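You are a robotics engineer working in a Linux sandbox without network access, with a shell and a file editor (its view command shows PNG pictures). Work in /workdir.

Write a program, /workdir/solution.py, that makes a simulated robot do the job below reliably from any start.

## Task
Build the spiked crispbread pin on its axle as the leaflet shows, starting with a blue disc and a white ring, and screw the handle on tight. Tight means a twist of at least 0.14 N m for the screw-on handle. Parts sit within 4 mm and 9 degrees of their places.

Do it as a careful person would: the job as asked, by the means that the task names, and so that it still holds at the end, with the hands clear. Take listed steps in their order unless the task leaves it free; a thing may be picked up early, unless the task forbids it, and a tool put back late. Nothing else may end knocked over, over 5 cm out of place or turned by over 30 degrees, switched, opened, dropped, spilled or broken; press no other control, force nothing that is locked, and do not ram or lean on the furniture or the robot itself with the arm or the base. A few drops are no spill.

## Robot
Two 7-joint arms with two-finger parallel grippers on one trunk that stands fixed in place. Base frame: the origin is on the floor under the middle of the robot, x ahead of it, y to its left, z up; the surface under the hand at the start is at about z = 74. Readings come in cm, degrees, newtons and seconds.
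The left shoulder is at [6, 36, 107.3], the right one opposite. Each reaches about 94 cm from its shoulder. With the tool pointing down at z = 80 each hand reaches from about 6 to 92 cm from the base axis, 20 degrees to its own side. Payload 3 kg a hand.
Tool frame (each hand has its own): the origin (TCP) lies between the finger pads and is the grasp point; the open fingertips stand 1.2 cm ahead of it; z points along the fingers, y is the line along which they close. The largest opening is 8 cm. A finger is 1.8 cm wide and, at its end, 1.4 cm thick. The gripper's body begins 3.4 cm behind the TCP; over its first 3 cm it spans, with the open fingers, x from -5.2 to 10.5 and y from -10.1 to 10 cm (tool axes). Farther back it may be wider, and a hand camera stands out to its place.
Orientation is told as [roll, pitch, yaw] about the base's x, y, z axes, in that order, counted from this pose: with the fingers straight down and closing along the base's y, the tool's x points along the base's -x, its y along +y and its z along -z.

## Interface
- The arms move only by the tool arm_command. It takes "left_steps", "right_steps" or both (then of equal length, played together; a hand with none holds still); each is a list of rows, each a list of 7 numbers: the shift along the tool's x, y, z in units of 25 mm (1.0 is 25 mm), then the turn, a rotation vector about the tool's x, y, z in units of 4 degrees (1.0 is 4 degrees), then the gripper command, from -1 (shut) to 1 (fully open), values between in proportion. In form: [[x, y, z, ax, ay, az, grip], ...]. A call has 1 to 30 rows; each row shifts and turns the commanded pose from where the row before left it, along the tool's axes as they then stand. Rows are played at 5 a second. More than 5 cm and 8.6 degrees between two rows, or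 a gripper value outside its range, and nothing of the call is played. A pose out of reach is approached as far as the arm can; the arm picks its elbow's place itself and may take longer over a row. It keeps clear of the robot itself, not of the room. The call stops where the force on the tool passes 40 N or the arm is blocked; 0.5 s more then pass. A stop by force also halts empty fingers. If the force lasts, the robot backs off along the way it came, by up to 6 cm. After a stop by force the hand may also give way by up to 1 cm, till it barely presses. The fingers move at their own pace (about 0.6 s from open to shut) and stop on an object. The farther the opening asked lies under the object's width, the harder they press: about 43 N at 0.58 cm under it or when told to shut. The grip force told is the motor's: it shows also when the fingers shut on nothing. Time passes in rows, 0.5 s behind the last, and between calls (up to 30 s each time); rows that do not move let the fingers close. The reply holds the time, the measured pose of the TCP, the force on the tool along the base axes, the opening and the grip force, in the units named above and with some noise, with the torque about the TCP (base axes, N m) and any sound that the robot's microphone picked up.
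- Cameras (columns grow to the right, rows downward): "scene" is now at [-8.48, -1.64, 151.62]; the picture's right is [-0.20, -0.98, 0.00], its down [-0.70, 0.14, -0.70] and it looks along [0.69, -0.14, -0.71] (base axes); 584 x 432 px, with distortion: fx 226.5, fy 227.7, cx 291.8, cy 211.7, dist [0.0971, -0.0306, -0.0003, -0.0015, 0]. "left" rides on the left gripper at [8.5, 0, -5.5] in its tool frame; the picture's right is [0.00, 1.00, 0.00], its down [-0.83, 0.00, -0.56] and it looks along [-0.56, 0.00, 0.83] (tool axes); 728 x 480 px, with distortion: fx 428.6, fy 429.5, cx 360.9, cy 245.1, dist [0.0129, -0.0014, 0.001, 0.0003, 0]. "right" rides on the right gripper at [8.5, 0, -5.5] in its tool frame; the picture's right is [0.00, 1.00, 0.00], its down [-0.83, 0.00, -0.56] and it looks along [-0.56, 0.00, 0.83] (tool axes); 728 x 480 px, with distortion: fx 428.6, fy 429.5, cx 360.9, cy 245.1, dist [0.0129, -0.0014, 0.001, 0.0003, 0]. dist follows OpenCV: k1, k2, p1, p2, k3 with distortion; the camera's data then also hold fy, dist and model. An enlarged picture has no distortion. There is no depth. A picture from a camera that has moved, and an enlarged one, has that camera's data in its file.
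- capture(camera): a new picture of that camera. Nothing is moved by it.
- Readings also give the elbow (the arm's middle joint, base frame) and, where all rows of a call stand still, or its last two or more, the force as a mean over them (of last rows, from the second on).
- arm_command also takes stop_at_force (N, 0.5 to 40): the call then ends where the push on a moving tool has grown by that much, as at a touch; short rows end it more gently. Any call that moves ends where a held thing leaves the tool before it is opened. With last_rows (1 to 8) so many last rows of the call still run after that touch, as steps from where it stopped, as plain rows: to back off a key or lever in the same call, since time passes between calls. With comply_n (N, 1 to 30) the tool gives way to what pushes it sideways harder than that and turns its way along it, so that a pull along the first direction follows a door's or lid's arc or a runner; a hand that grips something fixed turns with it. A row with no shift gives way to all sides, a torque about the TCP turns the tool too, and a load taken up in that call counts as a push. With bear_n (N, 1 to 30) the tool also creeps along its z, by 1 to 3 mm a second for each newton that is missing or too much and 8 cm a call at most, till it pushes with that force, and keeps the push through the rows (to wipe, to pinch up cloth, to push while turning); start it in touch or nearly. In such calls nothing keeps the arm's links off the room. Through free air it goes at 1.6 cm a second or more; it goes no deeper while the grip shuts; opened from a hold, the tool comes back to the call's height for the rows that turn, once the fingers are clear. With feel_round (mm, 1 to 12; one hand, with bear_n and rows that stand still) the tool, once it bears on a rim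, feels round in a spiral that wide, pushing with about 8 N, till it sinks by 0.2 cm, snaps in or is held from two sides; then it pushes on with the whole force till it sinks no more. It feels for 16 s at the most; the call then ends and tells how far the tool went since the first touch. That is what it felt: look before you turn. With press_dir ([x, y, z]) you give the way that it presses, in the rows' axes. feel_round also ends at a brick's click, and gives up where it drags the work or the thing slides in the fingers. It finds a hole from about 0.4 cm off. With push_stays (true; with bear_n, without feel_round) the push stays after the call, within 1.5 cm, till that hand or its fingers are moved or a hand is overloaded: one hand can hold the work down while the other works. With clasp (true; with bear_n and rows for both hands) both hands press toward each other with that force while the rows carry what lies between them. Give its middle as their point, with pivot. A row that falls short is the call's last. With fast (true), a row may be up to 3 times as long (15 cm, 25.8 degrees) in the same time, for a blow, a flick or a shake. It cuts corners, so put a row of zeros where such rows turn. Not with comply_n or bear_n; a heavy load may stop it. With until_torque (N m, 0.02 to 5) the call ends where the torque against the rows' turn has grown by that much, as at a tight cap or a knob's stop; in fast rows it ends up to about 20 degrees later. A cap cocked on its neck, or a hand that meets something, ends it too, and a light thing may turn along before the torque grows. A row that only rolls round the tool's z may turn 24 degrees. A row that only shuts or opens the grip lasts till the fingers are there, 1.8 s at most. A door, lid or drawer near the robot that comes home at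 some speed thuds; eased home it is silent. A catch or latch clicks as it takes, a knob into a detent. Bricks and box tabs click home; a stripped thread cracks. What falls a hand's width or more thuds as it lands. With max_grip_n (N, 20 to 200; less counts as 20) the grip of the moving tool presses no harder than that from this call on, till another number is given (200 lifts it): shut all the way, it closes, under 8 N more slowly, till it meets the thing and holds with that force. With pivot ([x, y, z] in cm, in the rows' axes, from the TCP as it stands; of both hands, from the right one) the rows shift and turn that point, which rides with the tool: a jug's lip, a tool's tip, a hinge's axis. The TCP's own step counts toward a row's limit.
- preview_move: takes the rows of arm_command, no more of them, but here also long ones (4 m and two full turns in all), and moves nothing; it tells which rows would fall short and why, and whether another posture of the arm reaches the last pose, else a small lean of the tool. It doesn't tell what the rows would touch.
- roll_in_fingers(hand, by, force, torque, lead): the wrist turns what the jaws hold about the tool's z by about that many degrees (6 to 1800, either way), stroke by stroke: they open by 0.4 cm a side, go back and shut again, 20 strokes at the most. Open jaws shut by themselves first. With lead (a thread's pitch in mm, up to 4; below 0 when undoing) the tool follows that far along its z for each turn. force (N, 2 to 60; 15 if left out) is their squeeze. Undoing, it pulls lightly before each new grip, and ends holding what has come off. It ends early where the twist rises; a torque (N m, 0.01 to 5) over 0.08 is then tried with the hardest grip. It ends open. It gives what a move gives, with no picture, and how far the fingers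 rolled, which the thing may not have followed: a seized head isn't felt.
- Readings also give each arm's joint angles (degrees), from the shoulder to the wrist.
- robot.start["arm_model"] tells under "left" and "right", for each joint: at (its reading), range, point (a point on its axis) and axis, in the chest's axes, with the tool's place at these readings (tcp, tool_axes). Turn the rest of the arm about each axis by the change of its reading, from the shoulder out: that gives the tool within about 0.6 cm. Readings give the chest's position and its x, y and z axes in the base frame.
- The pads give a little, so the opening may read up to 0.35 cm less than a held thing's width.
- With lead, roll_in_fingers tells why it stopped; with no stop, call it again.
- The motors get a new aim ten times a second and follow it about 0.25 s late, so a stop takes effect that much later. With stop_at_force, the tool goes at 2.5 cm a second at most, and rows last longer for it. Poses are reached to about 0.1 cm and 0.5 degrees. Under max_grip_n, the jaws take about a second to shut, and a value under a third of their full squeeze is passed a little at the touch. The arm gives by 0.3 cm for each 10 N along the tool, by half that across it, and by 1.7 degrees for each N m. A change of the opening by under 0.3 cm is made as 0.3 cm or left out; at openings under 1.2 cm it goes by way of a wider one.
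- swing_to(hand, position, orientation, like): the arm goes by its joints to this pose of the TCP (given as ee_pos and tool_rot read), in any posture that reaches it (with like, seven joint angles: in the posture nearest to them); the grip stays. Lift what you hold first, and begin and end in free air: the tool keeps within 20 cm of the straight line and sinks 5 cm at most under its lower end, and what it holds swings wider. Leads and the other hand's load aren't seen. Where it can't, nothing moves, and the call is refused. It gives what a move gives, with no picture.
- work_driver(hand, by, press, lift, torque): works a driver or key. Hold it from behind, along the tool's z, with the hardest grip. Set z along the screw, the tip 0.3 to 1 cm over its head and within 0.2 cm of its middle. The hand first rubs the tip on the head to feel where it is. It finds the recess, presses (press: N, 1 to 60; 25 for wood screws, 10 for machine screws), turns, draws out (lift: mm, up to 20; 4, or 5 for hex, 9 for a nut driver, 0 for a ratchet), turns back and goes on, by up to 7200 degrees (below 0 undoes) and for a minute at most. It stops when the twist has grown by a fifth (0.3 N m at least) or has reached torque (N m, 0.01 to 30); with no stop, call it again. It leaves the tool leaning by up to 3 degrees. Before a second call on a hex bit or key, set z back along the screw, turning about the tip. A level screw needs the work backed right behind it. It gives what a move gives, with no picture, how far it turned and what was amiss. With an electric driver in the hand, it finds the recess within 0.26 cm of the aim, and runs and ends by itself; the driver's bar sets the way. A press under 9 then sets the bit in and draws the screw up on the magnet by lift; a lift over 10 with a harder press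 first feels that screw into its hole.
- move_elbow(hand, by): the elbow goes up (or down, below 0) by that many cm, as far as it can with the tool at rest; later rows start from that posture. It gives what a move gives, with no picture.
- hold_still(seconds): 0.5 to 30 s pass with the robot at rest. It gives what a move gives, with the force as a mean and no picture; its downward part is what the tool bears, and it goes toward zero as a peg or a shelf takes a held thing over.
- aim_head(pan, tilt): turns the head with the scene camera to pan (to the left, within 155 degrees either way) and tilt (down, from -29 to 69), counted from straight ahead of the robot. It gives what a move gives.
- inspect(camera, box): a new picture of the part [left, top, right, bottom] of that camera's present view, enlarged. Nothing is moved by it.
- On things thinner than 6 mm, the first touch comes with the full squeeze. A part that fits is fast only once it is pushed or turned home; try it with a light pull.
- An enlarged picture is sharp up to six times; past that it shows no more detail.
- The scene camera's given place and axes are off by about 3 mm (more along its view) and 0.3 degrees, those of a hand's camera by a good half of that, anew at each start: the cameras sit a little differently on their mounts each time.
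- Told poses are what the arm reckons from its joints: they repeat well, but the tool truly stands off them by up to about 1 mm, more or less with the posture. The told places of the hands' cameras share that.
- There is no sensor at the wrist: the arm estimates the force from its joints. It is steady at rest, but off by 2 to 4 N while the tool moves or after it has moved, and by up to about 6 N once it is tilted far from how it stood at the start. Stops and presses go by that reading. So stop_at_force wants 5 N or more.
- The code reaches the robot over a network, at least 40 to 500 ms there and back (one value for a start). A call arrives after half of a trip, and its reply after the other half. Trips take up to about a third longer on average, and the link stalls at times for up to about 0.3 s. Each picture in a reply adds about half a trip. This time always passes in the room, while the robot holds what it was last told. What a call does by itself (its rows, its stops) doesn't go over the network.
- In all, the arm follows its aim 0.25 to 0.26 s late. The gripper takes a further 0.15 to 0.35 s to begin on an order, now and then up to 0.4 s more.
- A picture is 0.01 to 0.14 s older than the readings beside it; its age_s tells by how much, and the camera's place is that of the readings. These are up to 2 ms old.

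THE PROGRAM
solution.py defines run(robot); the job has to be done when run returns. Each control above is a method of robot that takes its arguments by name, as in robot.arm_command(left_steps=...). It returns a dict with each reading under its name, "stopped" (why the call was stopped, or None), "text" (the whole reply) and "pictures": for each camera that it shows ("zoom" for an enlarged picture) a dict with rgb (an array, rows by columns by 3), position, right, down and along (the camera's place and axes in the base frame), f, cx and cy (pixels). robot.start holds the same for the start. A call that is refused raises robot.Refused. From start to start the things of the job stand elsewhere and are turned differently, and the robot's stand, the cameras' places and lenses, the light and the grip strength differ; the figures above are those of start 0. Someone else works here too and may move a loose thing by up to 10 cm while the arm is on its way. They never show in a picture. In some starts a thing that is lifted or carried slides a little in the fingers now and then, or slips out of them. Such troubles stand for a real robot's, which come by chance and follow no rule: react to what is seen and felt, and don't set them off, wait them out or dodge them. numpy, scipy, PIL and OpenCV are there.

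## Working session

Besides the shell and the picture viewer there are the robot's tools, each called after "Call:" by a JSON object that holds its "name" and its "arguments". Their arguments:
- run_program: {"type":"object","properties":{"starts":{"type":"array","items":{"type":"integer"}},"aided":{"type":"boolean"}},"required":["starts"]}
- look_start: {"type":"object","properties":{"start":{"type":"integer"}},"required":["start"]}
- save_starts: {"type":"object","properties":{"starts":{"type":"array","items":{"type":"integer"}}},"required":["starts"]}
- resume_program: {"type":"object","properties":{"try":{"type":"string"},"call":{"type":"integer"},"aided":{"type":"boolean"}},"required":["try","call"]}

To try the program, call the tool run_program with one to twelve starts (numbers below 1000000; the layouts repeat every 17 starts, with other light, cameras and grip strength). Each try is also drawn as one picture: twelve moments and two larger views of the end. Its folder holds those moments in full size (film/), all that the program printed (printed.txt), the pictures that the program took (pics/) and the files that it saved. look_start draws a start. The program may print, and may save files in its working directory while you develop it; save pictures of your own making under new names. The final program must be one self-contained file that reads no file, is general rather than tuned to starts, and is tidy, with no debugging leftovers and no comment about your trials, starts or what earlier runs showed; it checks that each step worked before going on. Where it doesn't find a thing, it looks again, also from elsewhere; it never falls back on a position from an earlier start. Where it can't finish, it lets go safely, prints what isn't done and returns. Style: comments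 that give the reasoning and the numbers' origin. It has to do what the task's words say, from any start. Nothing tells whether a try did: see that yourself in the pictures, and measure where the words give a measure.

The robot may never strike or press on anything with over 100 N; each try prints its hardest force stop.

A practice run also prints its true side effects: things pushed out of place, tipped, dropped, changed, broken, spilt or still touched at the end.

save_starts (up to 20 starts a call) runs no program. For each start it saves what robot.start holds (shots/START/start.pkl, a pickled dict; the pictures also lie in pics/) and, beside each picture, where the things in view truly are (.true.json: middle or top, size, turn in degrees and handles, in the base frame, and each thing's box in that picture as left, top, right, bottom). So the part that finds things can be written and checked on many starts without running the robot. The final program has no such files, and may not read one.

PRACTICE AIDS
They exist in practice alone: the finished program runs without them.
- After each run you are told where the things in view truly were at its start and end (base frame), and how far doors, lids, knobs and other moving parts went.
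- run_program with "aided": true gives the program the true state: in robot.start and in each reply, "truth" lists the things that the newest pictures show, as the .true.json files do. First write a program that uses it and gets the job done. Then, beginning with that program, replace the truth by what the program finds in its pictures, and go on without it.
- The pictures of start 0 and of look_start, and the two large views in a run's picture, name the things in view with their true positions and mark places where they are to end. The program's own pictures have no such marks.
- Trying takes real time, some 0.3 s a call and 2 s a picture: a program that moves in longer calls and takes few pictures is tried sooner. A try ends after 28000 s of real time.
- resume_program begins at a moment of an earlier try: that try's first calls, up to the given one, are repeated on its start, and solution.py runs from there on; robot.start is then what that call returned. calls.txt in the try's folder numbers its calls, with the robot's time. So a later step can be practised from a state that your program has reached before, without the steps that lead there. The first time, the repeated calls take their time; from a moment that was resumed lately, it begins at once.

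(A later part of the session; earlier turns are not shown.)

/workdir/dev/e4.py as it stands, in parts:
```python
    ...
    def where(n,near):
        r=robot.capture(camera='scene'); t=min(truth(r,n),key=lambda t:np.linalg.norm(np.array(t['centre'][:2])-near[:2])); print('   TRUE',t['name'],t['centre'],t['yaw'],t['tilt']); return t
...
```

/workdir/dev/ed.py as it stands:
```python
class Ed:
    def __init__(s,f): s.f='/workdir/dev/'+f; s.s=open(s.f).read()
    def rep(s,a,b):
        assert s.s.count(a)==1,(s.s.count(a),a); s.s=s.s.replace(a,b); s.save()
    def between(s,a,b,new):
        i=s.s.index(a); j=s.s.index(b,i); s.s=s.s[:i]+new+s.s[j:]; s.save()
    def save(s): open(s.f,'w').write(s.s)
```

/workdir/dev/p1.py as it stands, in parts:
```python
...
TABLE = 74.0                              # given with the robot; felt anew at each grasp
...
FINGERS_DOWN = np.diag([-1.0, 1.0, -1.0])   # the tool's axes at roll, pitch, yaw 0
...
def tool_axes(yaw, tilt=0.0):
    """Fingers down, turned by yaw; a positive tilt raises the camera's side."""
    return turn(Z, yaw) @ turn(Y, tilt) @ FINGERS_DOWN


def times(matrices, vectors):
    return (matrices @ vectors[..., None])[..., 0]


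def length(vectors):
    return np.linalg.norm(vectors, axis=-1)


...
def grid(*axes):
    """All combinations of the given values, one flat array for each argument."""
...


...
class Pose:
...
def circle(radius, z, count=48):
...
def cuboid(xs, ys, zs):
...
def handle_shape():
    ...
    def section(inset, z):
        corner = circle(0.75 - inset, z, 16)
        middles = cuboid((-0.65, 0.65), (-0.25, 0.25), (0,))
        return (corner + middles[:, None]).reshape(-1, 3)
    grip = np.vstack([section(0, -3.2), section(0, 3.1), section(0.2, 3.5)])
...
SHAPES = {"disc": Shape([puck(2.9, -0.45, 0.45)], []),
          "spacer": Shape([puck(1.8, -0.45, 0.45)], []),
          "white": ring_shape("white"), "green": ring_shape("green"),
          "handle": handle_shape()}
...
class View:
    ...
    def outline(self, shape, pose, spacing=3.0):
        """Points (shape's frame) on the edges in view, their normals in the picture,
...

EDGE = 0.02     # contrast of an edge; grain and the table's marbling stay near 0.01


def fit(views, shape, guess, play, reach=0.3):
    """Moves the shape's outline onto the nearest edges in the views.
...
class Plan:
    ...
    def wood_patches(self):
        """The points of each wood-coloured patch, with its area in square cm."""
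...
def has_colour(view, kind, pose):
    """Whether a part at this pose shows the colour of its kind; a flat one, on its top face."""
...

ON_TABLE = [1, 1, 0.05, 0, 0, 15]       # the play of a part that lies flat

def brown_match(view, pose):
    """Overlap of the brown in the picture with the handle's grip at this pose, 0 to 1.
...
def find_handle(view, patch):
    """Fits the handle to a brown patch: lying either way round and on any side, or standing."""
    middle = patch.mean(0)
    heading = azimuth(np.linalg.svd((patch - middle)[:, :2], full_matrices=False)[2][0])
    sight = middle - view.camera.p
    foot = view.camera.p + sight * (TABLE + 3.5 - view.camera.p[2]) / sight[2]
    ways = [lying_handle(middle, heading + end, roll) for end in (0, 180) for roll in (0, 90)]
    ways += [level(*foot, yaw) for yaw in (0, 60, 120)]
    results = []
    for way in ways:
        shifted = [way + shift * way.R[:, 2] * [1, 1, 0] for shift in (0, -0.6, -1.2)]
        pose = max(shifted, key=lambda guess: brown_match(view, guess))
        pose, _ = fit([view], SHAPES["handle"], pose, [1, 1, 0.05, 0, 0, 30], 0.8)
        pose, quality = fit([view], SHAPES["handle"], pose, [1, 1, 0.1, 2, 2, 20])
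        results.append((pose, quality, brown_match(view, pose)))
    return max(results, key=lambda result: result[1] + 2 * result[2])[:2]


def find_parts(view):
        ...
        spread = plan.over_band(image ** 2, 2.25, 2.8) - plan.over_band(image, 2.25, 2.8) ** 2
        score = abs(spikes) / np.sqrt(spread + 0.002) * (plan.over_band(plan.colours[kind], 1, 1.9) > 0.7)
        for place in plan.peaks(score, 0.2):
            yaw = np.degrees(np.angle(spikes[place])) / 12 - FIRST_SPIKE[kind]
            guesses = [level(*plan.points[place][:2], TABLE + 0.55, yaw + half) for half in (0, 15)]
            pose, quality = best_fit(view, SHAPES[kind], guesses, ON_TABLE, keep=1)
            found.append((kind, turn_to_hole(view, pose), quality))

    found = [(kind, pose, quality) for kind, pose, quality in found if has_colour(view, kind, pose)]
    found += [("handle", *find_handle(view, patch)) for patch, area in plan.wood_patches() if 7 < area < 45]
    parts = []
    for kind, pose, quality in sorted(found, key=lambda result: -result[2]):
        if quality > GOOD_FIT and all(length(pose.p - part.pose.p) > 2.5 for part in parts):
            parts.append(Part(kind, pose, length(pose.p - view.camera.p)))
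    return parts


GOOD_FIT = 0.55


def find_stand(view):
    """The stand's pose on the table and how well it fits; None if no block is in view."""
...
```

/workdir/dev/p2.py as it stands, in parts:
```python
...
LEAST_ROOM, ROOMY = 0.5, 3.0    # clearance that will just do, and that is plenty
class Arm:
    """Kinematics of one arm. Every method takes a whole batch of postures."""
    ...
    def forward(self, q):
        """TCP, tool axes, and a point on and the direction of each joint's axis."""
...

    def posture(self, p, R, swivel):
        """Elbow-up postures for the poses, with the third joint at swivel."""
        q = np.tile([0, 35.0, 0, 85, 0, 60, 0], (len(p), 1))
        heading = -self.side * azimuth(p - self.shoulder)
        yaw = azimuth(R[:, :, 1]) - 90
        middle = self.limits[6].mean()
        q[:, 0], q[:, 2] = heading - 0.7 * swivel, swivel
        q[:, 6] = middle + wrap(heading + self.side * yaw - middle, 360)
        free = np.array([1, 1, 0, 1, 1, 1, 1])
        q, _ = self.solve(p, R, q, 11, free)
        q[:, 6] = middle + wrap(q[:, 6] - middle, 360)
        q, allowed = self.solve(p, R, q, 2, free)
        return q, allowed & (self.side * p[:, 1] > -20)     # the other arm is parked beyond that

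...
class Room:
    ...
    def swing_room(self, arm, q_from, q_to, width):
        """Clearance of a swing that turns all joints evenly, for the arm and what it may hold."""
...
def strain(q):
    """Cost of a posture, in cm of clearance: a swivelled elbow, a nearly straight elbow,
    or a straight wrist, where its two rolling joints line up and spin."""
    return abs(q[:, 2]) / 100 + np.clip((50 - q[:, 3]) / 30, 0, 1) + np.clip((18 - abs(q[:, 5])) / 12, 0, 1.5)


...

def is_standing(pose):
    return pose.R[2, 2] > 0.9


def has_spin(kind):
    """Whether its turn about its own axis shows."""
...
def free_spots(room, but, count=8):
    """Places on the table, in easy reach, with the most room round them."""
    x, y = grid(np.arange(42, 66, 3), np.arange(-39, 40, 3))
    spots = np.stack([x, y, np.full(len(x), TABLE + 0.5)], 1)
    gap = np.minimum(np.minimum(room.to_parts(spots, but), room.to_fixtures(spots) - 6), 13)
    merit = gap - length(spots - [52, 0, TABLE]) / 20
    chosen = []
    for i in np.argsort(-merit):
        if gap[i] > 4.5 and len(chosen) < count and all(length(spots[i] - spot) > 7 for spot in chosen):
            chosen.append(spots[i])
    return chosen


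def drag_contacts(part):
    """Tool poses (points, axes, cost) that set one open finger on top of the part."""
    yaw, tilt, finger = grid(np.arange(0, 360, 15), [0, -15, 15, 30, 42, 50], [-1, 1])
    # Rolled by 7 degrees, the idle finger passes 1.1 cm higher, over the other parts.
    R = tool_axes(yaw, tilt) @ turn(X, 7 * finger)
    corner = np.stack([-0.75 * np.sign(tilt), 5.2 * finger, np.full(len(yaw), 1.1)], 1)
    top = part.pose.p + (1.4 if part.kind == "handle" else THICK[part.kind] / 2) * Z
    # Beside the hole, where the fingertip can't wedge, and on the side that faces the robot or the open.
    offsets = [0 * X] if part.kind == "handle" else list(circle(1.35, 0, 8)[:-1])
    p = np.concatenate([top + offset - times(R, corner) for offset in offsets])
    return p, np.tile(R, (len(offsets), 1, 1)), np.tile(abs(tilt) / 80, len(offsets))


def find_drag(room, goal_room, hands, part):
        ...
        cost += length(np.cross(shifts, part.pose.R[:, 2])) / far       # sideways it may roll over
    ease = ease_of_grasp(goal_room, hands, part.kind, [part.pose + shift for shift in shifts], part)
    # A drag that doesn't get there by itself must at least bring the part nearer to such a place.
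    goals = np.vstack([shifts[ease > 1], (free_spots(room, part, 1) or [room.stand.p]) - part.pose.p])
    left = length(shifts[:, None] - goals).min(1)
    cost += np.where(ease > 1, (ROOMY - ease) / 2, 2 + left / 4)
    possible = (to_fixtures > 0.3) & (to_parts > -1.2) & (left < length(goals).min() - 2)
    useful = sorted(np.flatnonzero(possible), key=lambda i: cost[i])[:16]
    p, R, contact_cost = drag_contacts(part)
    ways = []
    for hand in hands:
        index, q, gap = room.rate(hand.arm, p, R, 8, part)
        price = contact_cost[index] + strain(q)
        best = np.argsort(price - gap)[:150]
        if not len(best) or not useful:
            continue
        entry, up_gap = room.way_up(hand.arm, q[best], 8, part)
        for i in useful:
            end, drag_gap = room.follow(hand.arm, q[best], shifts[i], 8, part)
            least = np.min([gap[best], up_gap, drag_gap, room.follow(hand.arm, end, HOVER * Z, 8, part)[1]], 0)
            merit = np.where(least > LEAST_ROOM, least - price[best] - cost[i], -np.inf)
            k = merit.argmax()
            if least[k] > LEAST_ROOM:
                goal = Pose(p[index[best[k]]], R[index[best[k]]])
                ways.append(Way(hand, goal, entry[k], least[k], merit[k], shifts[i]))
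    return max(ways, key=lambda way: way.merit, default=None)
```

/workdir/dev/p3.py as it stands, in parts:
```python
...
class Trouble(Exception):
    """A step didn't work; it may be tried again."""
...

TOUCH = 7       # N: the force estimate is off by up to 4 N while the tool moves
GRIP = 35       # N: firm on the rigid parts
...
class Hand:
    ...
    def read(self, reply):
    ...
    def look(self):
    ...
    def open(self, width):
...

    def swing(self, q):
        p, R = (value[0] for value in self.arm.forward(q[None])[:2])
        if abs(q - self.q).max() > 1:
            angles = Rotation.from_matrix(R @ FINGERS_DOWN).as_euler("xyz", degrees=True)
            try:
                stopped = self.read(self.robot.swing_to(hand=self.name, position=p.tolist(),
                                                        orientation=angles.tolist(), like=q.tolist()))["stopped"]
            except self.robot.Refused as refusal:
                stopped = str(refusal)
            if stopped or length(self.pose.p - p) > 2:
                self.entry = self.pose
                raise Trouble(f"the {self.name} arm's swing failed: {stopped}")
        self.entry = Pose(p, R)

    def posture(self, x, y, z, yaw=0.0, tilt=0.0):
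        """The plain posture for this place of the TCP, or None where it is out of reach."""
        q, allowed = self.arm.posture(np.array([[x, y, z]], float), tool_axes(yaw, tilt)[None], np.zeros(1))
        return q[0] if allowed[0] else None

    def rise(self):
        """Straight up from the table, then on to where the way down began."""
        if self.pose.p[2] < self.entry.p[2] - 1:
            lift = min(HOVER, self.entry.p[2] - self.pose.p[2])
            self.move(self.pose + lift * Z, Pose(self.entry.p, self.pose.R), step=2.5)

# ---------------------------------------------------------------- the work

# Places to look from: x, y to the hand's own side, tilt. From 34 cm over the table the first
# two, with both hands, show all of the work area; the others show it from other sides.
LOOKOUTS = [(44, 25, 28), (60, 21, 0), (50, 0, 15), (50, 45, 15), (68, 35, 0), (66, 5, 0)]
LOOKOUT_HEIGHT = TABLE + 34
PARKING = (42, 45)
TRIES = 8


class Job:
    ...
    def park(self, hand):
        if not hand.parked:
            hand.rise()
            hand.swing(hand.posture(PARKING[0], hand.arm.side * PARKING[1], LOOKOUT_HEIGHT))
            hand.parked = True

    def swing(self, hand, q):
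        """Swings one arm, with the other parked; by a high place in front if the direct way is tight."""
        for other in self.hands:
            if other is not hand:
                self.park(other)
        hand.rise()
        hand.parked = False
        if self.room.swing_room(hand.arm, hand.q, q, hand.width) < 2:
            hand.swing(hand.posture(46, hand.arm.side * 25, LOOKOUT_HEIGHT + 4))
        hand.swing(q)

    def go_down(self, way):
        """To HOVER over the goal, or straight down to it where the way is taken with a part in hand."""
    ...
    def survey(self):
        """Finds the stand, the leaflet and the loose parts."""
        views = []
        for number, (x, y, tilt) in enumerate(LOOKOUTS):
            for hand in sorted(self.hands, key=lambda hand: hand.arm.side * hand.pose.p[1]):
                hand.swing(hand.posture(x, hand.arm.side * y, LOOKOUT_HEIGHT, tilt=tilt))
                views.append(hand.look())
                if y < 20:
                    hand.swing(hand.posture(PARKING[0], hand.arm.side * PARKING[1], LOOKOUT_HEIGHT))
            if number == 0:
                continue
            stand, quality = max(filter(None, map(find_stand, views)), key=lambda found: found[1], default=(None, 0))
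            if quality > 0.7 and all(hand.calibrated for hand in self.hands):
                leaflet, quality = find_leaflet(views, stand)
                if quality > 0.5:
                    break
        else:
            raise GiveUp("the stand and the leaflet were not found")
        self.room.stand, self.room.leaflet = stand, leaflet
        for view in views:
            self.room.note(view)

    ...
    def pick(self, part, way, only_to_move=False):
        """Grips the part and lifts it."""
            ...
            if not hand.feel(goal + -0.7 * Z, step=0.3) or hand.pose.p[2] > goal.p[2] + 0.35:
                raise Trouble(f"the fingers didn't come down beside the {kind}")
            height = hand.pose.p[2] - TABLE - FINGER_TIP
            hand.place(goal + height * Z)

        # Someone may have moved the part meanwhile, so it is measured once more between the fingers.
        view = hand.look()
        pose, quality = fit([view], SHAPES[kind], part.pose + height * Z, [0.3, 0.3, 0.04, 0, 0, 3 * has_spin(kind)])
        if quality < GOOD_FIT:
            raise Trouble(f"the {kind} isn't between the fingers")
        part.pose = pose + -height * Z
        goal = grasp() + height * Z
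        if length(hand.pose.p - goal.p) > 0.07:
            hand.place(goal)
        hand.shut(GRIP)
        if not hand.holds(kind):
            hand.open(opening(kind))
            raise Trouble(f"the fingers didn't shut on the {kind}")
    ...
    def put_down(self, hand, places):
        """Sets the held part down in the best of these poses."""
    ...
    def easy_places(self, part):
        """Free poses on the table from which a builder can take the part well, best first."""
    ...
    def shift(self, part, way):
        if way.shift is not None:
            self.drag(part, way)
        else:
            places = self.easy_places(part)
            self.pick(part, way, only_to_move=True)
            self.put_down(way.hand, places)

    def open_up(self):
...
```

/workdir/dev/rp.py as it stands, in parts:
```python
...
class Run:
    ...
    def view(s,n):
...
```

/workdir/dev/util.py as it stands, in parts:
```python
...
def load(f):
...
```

```bash
cd /workdir; for s in 16 4; do awk '/^> drag/{print substr($0,1,140)} /^> pick/{if(n++<6)print substr($0,1,60)} /bear_n.: 8/{print "      ", prev; print "      ",substr($0,1,105)} {prev=substr($0,1,105)}' runs/013_start$s/dbg.txt; done; cat runs/013_start16/calls.txt | wc -l
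```

```text
> drag spacer@[83.76  7.19 74.41] way(left [83.09 13.18 76.72] [ -7.  15. 180.] room 2.7 shift [-3.5   6.06  0.  ])
         #20 t58.4 arm_c l n7 [83.02, 13.16, 76.93] [-7.0, 14.8, -179.9] F [0.6, -2.0, 0.5] T 0.23 w 7.99 0.0 q 
         #21 t61.3 arm_c l n11 [79.59, 19.03, 76.86] [-5.9, 15.2, -179.7] F [-0.5, -5.5, 10.9] T 0.16 w 7.99 0.1
> drag spacer@[85.66 32.99 74.4 ] way(left [81.75 30.74 76.58] [ -7.   0. -75.] room 3.0 shift [-2.    3.46  0.  ])
         #30 t85.8 arm_c l n7 [81.83, 30.66, 76.77] [-6.9, 0.2, -75.0] F [0.9, 0.1, 0.2] T 0.03 w 7.99 0.0 q [3,
         #31 t87.7 arm_c l n6 [80.04, 33.94, 76.65] [-5.7, -0.2, -75.2] F [4.7, -5.4, 7.8] T -0.13 w 7.99 0.1 q 
> drag green@[85.94 20.89 74.56] way(left [80.91 22.24 76.83] [ -7.   0. -90.] room 3.0 shift [-2.83  2.83  0.  ])
         #40 t110.0 arm_c l n7 [81.09, 22.2, 76.93] [-6.6, 0.2, -90.0] F [-0.2, -0.6, 0.9] T 0.1 w 7.99 0.1 q [9
         #41 t111.9 arm_c l n6 [78.33, 24.86, 76.83] [-5.4, 0.0, -90.2] F [4.8, -5.3, 8.5] T 0.05 w 7.99 0.0 q [
> drag green@[86.82 -1.01 74.55] way(right [87.8  -5.47 76.97] [   7.   30. -150.] room 1.8 shift [-1.81 -6.76  0.  ])
         #51 t142.8 arm_c r n7 [87.8, -5.36, 77.15] [6.9, 30.0, -150.0] F [0.7, 0.3, -1.0] T 0.27 w 7.99 0.1 q [
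         #52 t145.7 arm_c r n11 [85.91, -11.86, 77.08] [6.2, 30.5, -150.6] F [0.6, 2.1, 6.5] T 0.08 w 7.99 0.0 q
> drag green@[85.11 -7.2  74.54] way(right [ 85.73 -12.94  76.95] [ -7. -15.  15.] room 2.3 shift [-6.06 -3.5   0.  ])
         #61 t174.1 arm_c r n7 [85.63, -13.0, 77.1] [-6.6, -15.0, 15.1] F [0.7, -0.2, 1.7] T 0.01 w 7.99 0.1 q [
         #62 t176.8 arm_c r n10 [79.71, -16.48, 76.97] [-6.2, -15.8, 14.7] F [0.1, 0.0, 5.5] T 0.14 w 7.99 0.1 q
> drag handle@[ 82.18 -14.9   75.44] way(right [ 82.18 -19.93  78.57] [-7.  0.  0.] room 3.0 shift [-3.86 -1.04  0.  ])
         #77 t206.5 arm_c r n7 [82.07, -19.85, 78.78] [-6.5, -0.2, 0.2] F [0.2, -1.7, -1.3] T 0.02 w 7.99 0.1 q 
         #78 t208.4 arm_c r n6 [78.46, -20.85, 78.72] [-6.2, -0.6, -0.1] F [4.2, 0.6, 8.3] T -0.24 w 7.99 0.1 q 
> pick green@[ 80.05 -10.05  74.54] way(right [ 80.05 -10.05
> pick disc@[59.09 -1.07 74.39] way(right [59.09 -1.07 75.3 
> pick white@[ 64.02 -25.34  74.55] way(right [ 64.02 -25.34
> pick spacer@[ 77.17 -26.43  74.42] way(right [ 77.17 -26.4
> pick green@[51.44 17.8  74.55] way(right [51.44 17.8  75.3
> pick spacer@[76.35 36.7  74.41] way(left [76.35 36.7  75.3
> drag white@[ 69.15 -14.16  74.54] way(right [ 64.8  -18.02  76.82] [  7.   0. 120.] room 3.0 shift [-2.83 -2.83  0.  ])
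         #19 t49.4 arm_c r n7 [64.93, -18.09, 76.96] [6.6, 0.1, 120.2] F [-0.6, -1.0, 2.6] T -0.15 w 7.99 0.0 q 
         #20 t51.2 arm_c r n6 [62.2, -20.78, 76.89] [5.8, 0.1, 120.3] F [1.1, 1.6, 6.8] T -0.12 w 7.99 0.0 q [14
> drag spacer@[75.33 -3.42 74.44] way(left [78.25  1.36 76.75] [  7. -15. -15.] room 2.3 shift [ 0. 10.  0.])
         #30 t81.3 arm_c l n7 [78.34, 1.29, 76.93] [6.6, -15.3, -14.8] F [-0.3, -0.2, 1.5] T 0.1 w 7.99 0.1 q [1
         #31 t84.9 arm_c l n15 [78.49, 11.26, 76.88] [6.1, -15.2, -14.6] F [-0.4, -3.0, 6.7] T 0.06 w 7.99 0.0 q
> drag spacer@[ 77.06 -11.81  74.42] way(right [ 76.99 -17.7   76.73] [ -7. -15. -15.] room 3.0 shift [-2.83 -2.83  0.  ])
         #41 t114.3 arm_c r n7 [77.13, -17.57, 76.93] [-6.7, -15.1, -14.9] F [-0.6, 0.0, 2.6] T -0.11 w 7.99 0.1
         #42 t116.2 arm_c r n6 [74.21, -20.3, 76.9] [-6.2, -15.3, -15.2] F [0.2, 1.1, 6.8] T -0.01 w 7.99 0.1 q 
> drag disc@[ 88.42 -38.84  74.39] way(right [ 82.04 -38.84  76.56] [ 7.  0. 90.] room 3.0 shift [-4.  0.  0.])
         #57 t147.1 arm_c r n7 [82.09, -38.85, 76.82] [6.7, 0.0, 90.0] F [0.3, 0.4, 2.4] T -0.02 w 7.99 0.0 q [-
         #58 t148.9 arm_c r n6 [78.15, -38.84, 76.71] [6.0, 0.0, 90.0] F [1.6, 0.8, 7.0] T -0.13 w 7.99 0.0 q [-
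> pick disc@[ 84.52 -38.83  74.43] way(right [ 84.52 -38.83 
> pick white@[ 63.09 -37.39  74.55] way(right [ 63.09 -37.39
> pick spacer@[ 53.73 -29.01  74.41] way(right [ 53.73 -29.0
> pick green@[54.6   0.61 74.55] way(left [54.6   0.61 75.3 
> pick spacer@[63.37 18.22 74.41] way(left [63.37 18.22 75.3
> pick white@[ 68.55 -27.4   74.55] way(right [ 68.55 -27.4 
503
```

```bash
cd /workdir; python3 - <<'E'
import sys; sys.path.insert(0,'dev')
from ed import Ed
e=Ed('p1.py')
e.rep('''        corner = circle(0.75 - inset, z, 16)
        middles = cuboid((-0.65, 0.65), (-0.25, 0.25), (0,))
''','''        corner = circle(0.65 - inset, z, 16)
        middles = cuboid((-0.75, 0.75), (-0.375, 0.375), (0,))
''')
e.rep('''        pose, quality = fit([view], SHAPES["handle"], pose, [1, 1, 0.1, 2, 2, 20])
        results.append((pose, quality, brown_match(view, pose)))
''','''        lean = 0 if is_standing(pose) else 2
        pose, quality = fit([view], SHAPES["handle"], pose, [1, 1, 0.1, lean, lean, 20])
        # A piece of it at the picture's border would fit in many ways.
        mostly_seen = view.outline(SHAPES["handle"], pose)[2] > 0.7
        results.append((pose, quality * mostly_seen, brown_match(view, pose)))
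''')
e.rep('''    found = [(kind, pose, quality) for kind, pose, quality in found if has_colour(view, kind, pose)]
    found += [("handle", *find_handle(view, patch)) for patch, area in plan.wood_patches() if 7 < area < 45]
    parts = []
    for kind, pose, quality in sorted(found, key=lambda result: -result[2]):
        if quality > GOOD_FIT and all(length(pose.p - part.pose.p) > 2.5 for part in parts):
''','''    found += [("handle", *find_handle(view, patch)) for patch, area in plan.wood_patches() if 7 < area < 45]
    parts = []
    for kind, pose, quality in sorted(found, key=lambda result: -result[2]):
        alone = all(length(pose.p - part.pose.p) > 2.5 for part in parts)
        if quality > GOOD_FIT and alone and has_colour(view, kind, pose):
''')
e.rep('''ON_TABLE = [1''','''def is_standing(pose):
    return pose.R[2, 2] > 0.9


ON_TABLE = [1''')
e.rep('''

GOOD_FIT = 0.55
''','')
e.rep('''stay near 0.01
''','''stay near 0.01
GOOD_FIT = 0.55     # share of an outline on edges: parts reach 0.65 to 1, the bare table 0.2
''')
e=Ed('p2.py')
e.rep('''def is_standing(pose):
    return pose.R[2, 2] > 0.9


''','')
e.rep('''    """Cost of a posture, in cm of clearance: a swivelled elbow, a nearly straight elbow,
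    or a straight wrist, where its two rolling joints line up and spin."""
    return abs(q[:, 2]) / 100 + np.clip((50 - q[:, 3]) / 30, 0, 1) + np.clip((18 - abs(q[:, 5])) / 12, 0, 1.5)
''','''    """Cost of a posture, in cm of clearance: a swivelled elbow, a nearly straight or folded one,
    or a straight wrist, where its two rolling joints line up and spin."""
    elbow = np.clip((50 - q[:, 3]) / 30, 0, 1) + np.clip((q[:, 3] - 145) / 10, 0, 1)
    return abs(q[:, 2]) / 100 + elbow + np.clip((18 - abs(q[:, 5])) / 12, 0, 1.5)
''')
e.rep('''    """Places on the table, in easy reach, with the most room round them."""
    x, y = grid(np.arange(42, 66, 3), np.arange(-39, 40, 3))
    spots = np.stack([x, y, np.full(len(x), TABLE + 0.5)], 1)
''','''    """Places on the table, in easy reach, with the most room round them."""
    x, y = grid(np.arange(42, 70, 3), np.arange(-42, 43, 3))
    spots = np.stack([x, y, np.full(len(x), TABLE + 0.5)], 1)
    # Within 46 cm of a shoulder (at x 6, y 36) the arm folds so far that its elbow swings out.
    spots = spots[np.hypot(x - 6, abs(y) - 36) > 46]
''')
e.rep('''    """Tool poses (points, axes, cost) that set one open finger on top of the part."""''',
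'''    """Tool poses (points, axes, cost) that set one open finger on top of the part, and where on it."""''')
e.rep('''    # Beside the hole, where the fingertip can't wedge, and on the side that faces the robot or the open.
    offsets = [0 * X] if part.kind == "handle" else list(circle(1.35, 0, 8)[:-1])
    p = np.concatenate([top + offset - times(R, corner) for offset in offsets])
    return p, np.tile(R, (len(offsets), 1, 1)), np.tile(abs(tilt) / 80, len(offsets))
''','''    # Between the hole and the rim of even the smallest part.
    offsets = np.zeros((1, 3)) if part.kind == "handle" else circle(1.3, 0, 8)[:-1]
    index, spot = grid(np.arange(len(yaw)), np.arange(len(offsets)))
    return (top - times(R, corner))[index] + offsets[spot], R[index], abs(tilt[index]) / 80, offsets[spot]
''')
e.rep('p, R, contact_cost = drag_contacts(part)','p, R, contact_cost, offsets = drag_contacts(part)')
e.rep('''            merit = np.where(least > LEAST_ROOM, least - price[best] - cost[i], -np.inf)
''','''            # A fingertip that slips soon drops off the leading edge; from behind it catches in the hole.
            leading = 0.4 * offsets[index[best]] @ shifts[i] / far[i]
            merit = np.where(least > LEAST_ROOM, least - price[best] - leading - cost[i], -np.inf)
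''')
e=Ed('p3.py')
e.rep('''            places = self.easy_places(part)
            self.pick(part, way, only_to_move=True)
            self.put_down(way.hand, places)
''','''            self.pick(part, way, only_to_move=True)
            self.put_down(way.hand, self.easy_places(part))
''')
e.rep('''        if quality < GOOD_FIT:
            raise Trouble(f"the {kind} isn't between the fingers")''','''        if quality < 0.4:       # in the hand's shadow a white ring shows only two thirds of its edges
            raise Trouble(f"the {kind} isn't between the fingers")''')
e.between('    def swing(self, q):','    def posture(','''    def swing(self, q):
        """Goes to the posture by its joints; returns False where the robot finds no way."""
        p, R = (value[0] for value in self.arm.forward(q[None])[:2])
        if abs(q - self.q).max() > 1:
            angles = Rotation.from_matrix(R @ FINGERS_DOWN).as_euler("xyz", degrees=True)
            try:
                stopped = self.read(self.robot.swing_to(hand=self.name, position=p.tolist(),
                                                        orientation=angles.tolist(), like=q.tolist()))["stopped"]
            except self.robot.Refused:
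                return False
            if stopped or length(self.pose.p - p) > 2:
                self.entry = self.pose
                raise Trouble(f"the {self.name} arm's swing failed: {stopped or 'it fell short'}")
        self.entry = Pose(p, R)
        return True

    def swing_round(self, q, direct=True):
        """Like swing, by way of a high place in front where the direct way is tight or refused."""
        if direct and self.swing(q):
            return
        for x, y in ((48, 25), (58, 40)):
            if self.swing(self.posture(x, self.arm.side * y, LOOKOUT_HEIGHT + 4)) and self.swing(q):
                return
        raise Trouble(f"the {self.name} arm finds no way")

''')
e.rep('''            hand.rise()
            hand.swing(hand.posture(PARKING[0], hand.arm.side * PARKING[1], LOOKOUT_HEIGHT))
''','''            hand.rise()
            hand.swing_round(hand.posture(PARKING[0], hand.arm.side * PARKING[1], LOOKOUT_HEIGHT))
''')
e.rep('''        if self.room.swing_room(hand.arm, hand.q, q, hand.width) < 2:
            hand.swing(hand.posture(46, hand.arm.side * 25, LOOKOUT_HEIGHT + 4))
        hand.swing(q)
''','''        hand.swing_round(q, direct=self.room.swing_room(hand.arm, hand.q, q, hand.width) > 2)
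''')
e.rep('''"""Swings one arm, with the other parked; by a high place in front if the direct way is tight."""''','''"""Swings one arm, with the other parked."""''')
e.rep('''                hand.swing(hand.posture(x, hand.arm.side * y, LOOKOUT_HEIGHT, tilt=tilt))
                views.append(hand.look())
                if y < 20:
                    hand.swing(hand.posture(PARKING[0], hand.arm.side * PARKING[1], LOOKOUT_HEIGHT))
''','''                hand.parked = False
                hand.swing_round(hand.posture(x, hand.arm.side * y, LOOKOUT_HEIGHT, tilt=tilt))
                views.append(hand.look())
                if number > 1:      # from here on the two hands would meet
                    self.park(hand)
''')
e.between('# Places to look from','TRIES = 8','')
e.rep('''TOUCH = 7 ''','''# Places to look from: x, y to the hand's own side, tilt. From 34 cm over the table the first
# two, with both hands, show all of the work area; the others show it from other sides.
LOOKOUTS = [(44, 25, 28), (60, 21, 0), (50, 45, 15), (68, 35, 0), (50, 0, 15), (66, 5, 0)]
LOOKOUT_HEIGHT = TABLE + 34
PARKING = (42, 45)

TOUCH = 7 ''')
e.rep("if number > 1:      # from here on the two hands would meet","if y < 20:      # there the two hands would meet")
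E
./build.sh dev/dbg.py; cat > /tmp/t8.py <<'E'
exec(open('/workdir/dev/rp.py').read()); exec(open('/workdir/dev/p2.py').read())
for s in (0,5,9,16):
    st=pickle.load(open(f'shots/{s}/start.pkl','rb'))
    for h in('left','right'):
        a=Arm(h,st); P=[(44, 25, 28), (60, 21, 0), (50, 45, 15), (68, 35, 0), (50, 0, 15), (66, 5, 0),(42,45,0)]
        print(s,h,a.shoulder,[bool(a.posture(np.array([[x,a.side*y,108.]]),tool_axes(0,t)[None],np.zeros(1))[1][0]) for x,y,t in P],[a.posture(np.array([[x,a.side*y,112.]]),tool_axes(0)[None],np.zeros(1))[1][0] for x,y in((48,25),(58,40))])
E
python3 /tmp/t8.py; python3 /tmp/t5.py 2>&1 | grep -v "stand\|leaflet" | cut -c1-200; python3 dev/plan_test.py 2>&1 | tail -30 | cut -c1-200
```

```text
1646 solution.py
0 left [  6.    36.01 107.31] [True, True, True, True, True, True, True] [np.True_, np.True_]
0 right [  6.   -35.99 107.31] [True, True, True, True, True, True, True] [np.True_, np.True_]
5 left [  6.01  36.   107.31] [True, True, True, True, True, True, True] [np.True_, np.True_]
5 right [  6.01 -36.   107.31] [True, True, True, True, True, True, True] [np.True_, np.True_]
9 left [  6.04  35.99 107.28] [True, True, True, True, True, True, True] [np.True_, np.True_]
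9 right [  6.02 -36.01 107.28] [True, True, True, True, True, True, True] [np.True_, np.True_]
16 left [  6.01  36.01 107.3 ] [True, True, True, True, True, True, True] [np.True_, np.True_]
16 right [  5.99 -35.99 107.3 ] [True, True, True, True, True, True, True] [np.True_, np.True_]
  missing [] [0.12 0.98] 3.8s
  missing [] [0.12 0.97] 4.0s
  missing [] [0.1  0.98] 3.8s
  missing [] [0.18 0.98] 3.4s
  missing [] [0.1  0.97] 3.9s
  missing [] [0.11 0.99] 3.1s
   ! handle [70.19 -4.61 75.56] screw-on handle 0.72 177.6 0.54 47
  missing [] [0.14 0.97] 3.6s
  missing [] [0.08 0.98] 5.4s
```

```bash
cd /workdir; python3 - <<'E'
import sys; sys.path.insert(0,'dev')
from ed import Ed
e=Ed('p1.py')
e.rep('''        # A piece of it at the picture's border would fit in many ways.
        mostly_seen = view.outline(SHAPES["handle"], pose)[2] > 0.7
        results.append((pose, quality * mostly_seen, brown_match(view, pose)))
    return max(results, key=lambda result: result[1] + 2 * result[2])[:2]
''','''        results.append((pose, quality, brown_match(view, pose)))
    pose, quality, _ = max(results, key=lambda result: result[1] + 2 * result[2])
    # A mere piece of it would fit in many ways.
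    return pose, quality * (view.outline(SHAPES["handle"], pose)[2] > 0.6)
''')
E
./build.sh dev/dbg.py; python3 /tmp/t5.py 2>&1 | grep -v "stand\|leaflet" | cut -c1-200; head -20 dev/plan_test.py | cut -c1-160
```

```text
1646 solution.py
  missing [] [0.12 0.98] 4.2s
  missing [] [0.12 0.97] 3.9s
  missing [] [0.1  0.98] 3.8s
  missing [] [0.18 0.98] 3.4s
  missing [] [0.1  0.97] 3.7s
  missing [] [0.11 0.99] 3.1s
  missing [] [0.12 0.99] 3.5s
  missing [] [0.08 0.98] 5.6s
exec(open('/workdir/dev/ds.py').read()); exec(open('/workdir/dev/p2.py').read())
from types import SimpleNamespace as NS
LF={0:(24.1,2,-3),1:(23.3,-5,-2),2:(22.5,-.3,-4.5),3:(21.4,7,1),4:(22.8,6.3,-3),5:(24.4,-4,2),6:(24.4,-5,2.5),7:(23.5,3,-2),8:(24.1,-2.4,-2),9:(20.4,2,-5.5),10:
def setup(s):
    st=pickle.load(open(f'/workdir/shots/{s}/start.pkl','rb')); T=things(s); r=Room()
    for t in T:
        k=KIND[t['name']]; c=t['centre']
        if k=='axle': r.stand=level(c[0],c[1],74)
        else: r.parts.append(Part(k,lying_handle(c,t['yaw'],0) if k=='handle' else level(*c,t['yaw']),30))
    r.leaflet=level(r.stand.p[0]+LF[s][0],r.stand.p[1]+LF[s][1],74,LF[s][2])
    return r,[NS(name=h,arm=Arm(h,st)) for h in('left','right')]
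def desc(w):
    if not w: return 'NONE'
    e=Rotation.from_matrix(w.goal.R@FINGERS_DOWN).as_euler('xyz',degrees=True)
    return f'{w.hand.name[0]} room {w.room:.1f} m {w.merit:.1f} rpy {np.round(e)} q3 {w.entry[2]:.0f}'+(f' shift {w.shift[:2]}' if w.shift is not None else '')
if __name__=='__main__':
  for s in map(int,sys.argv[1:]):
    r,H=setup(s); full=copy.copy(r); full.stack_top=94.7
    B=[h for h in H if length((r.stand.p-h.arm.shoulder)[:2])<76]
    print(s,len(r.parts),[h.name for h in B])
```

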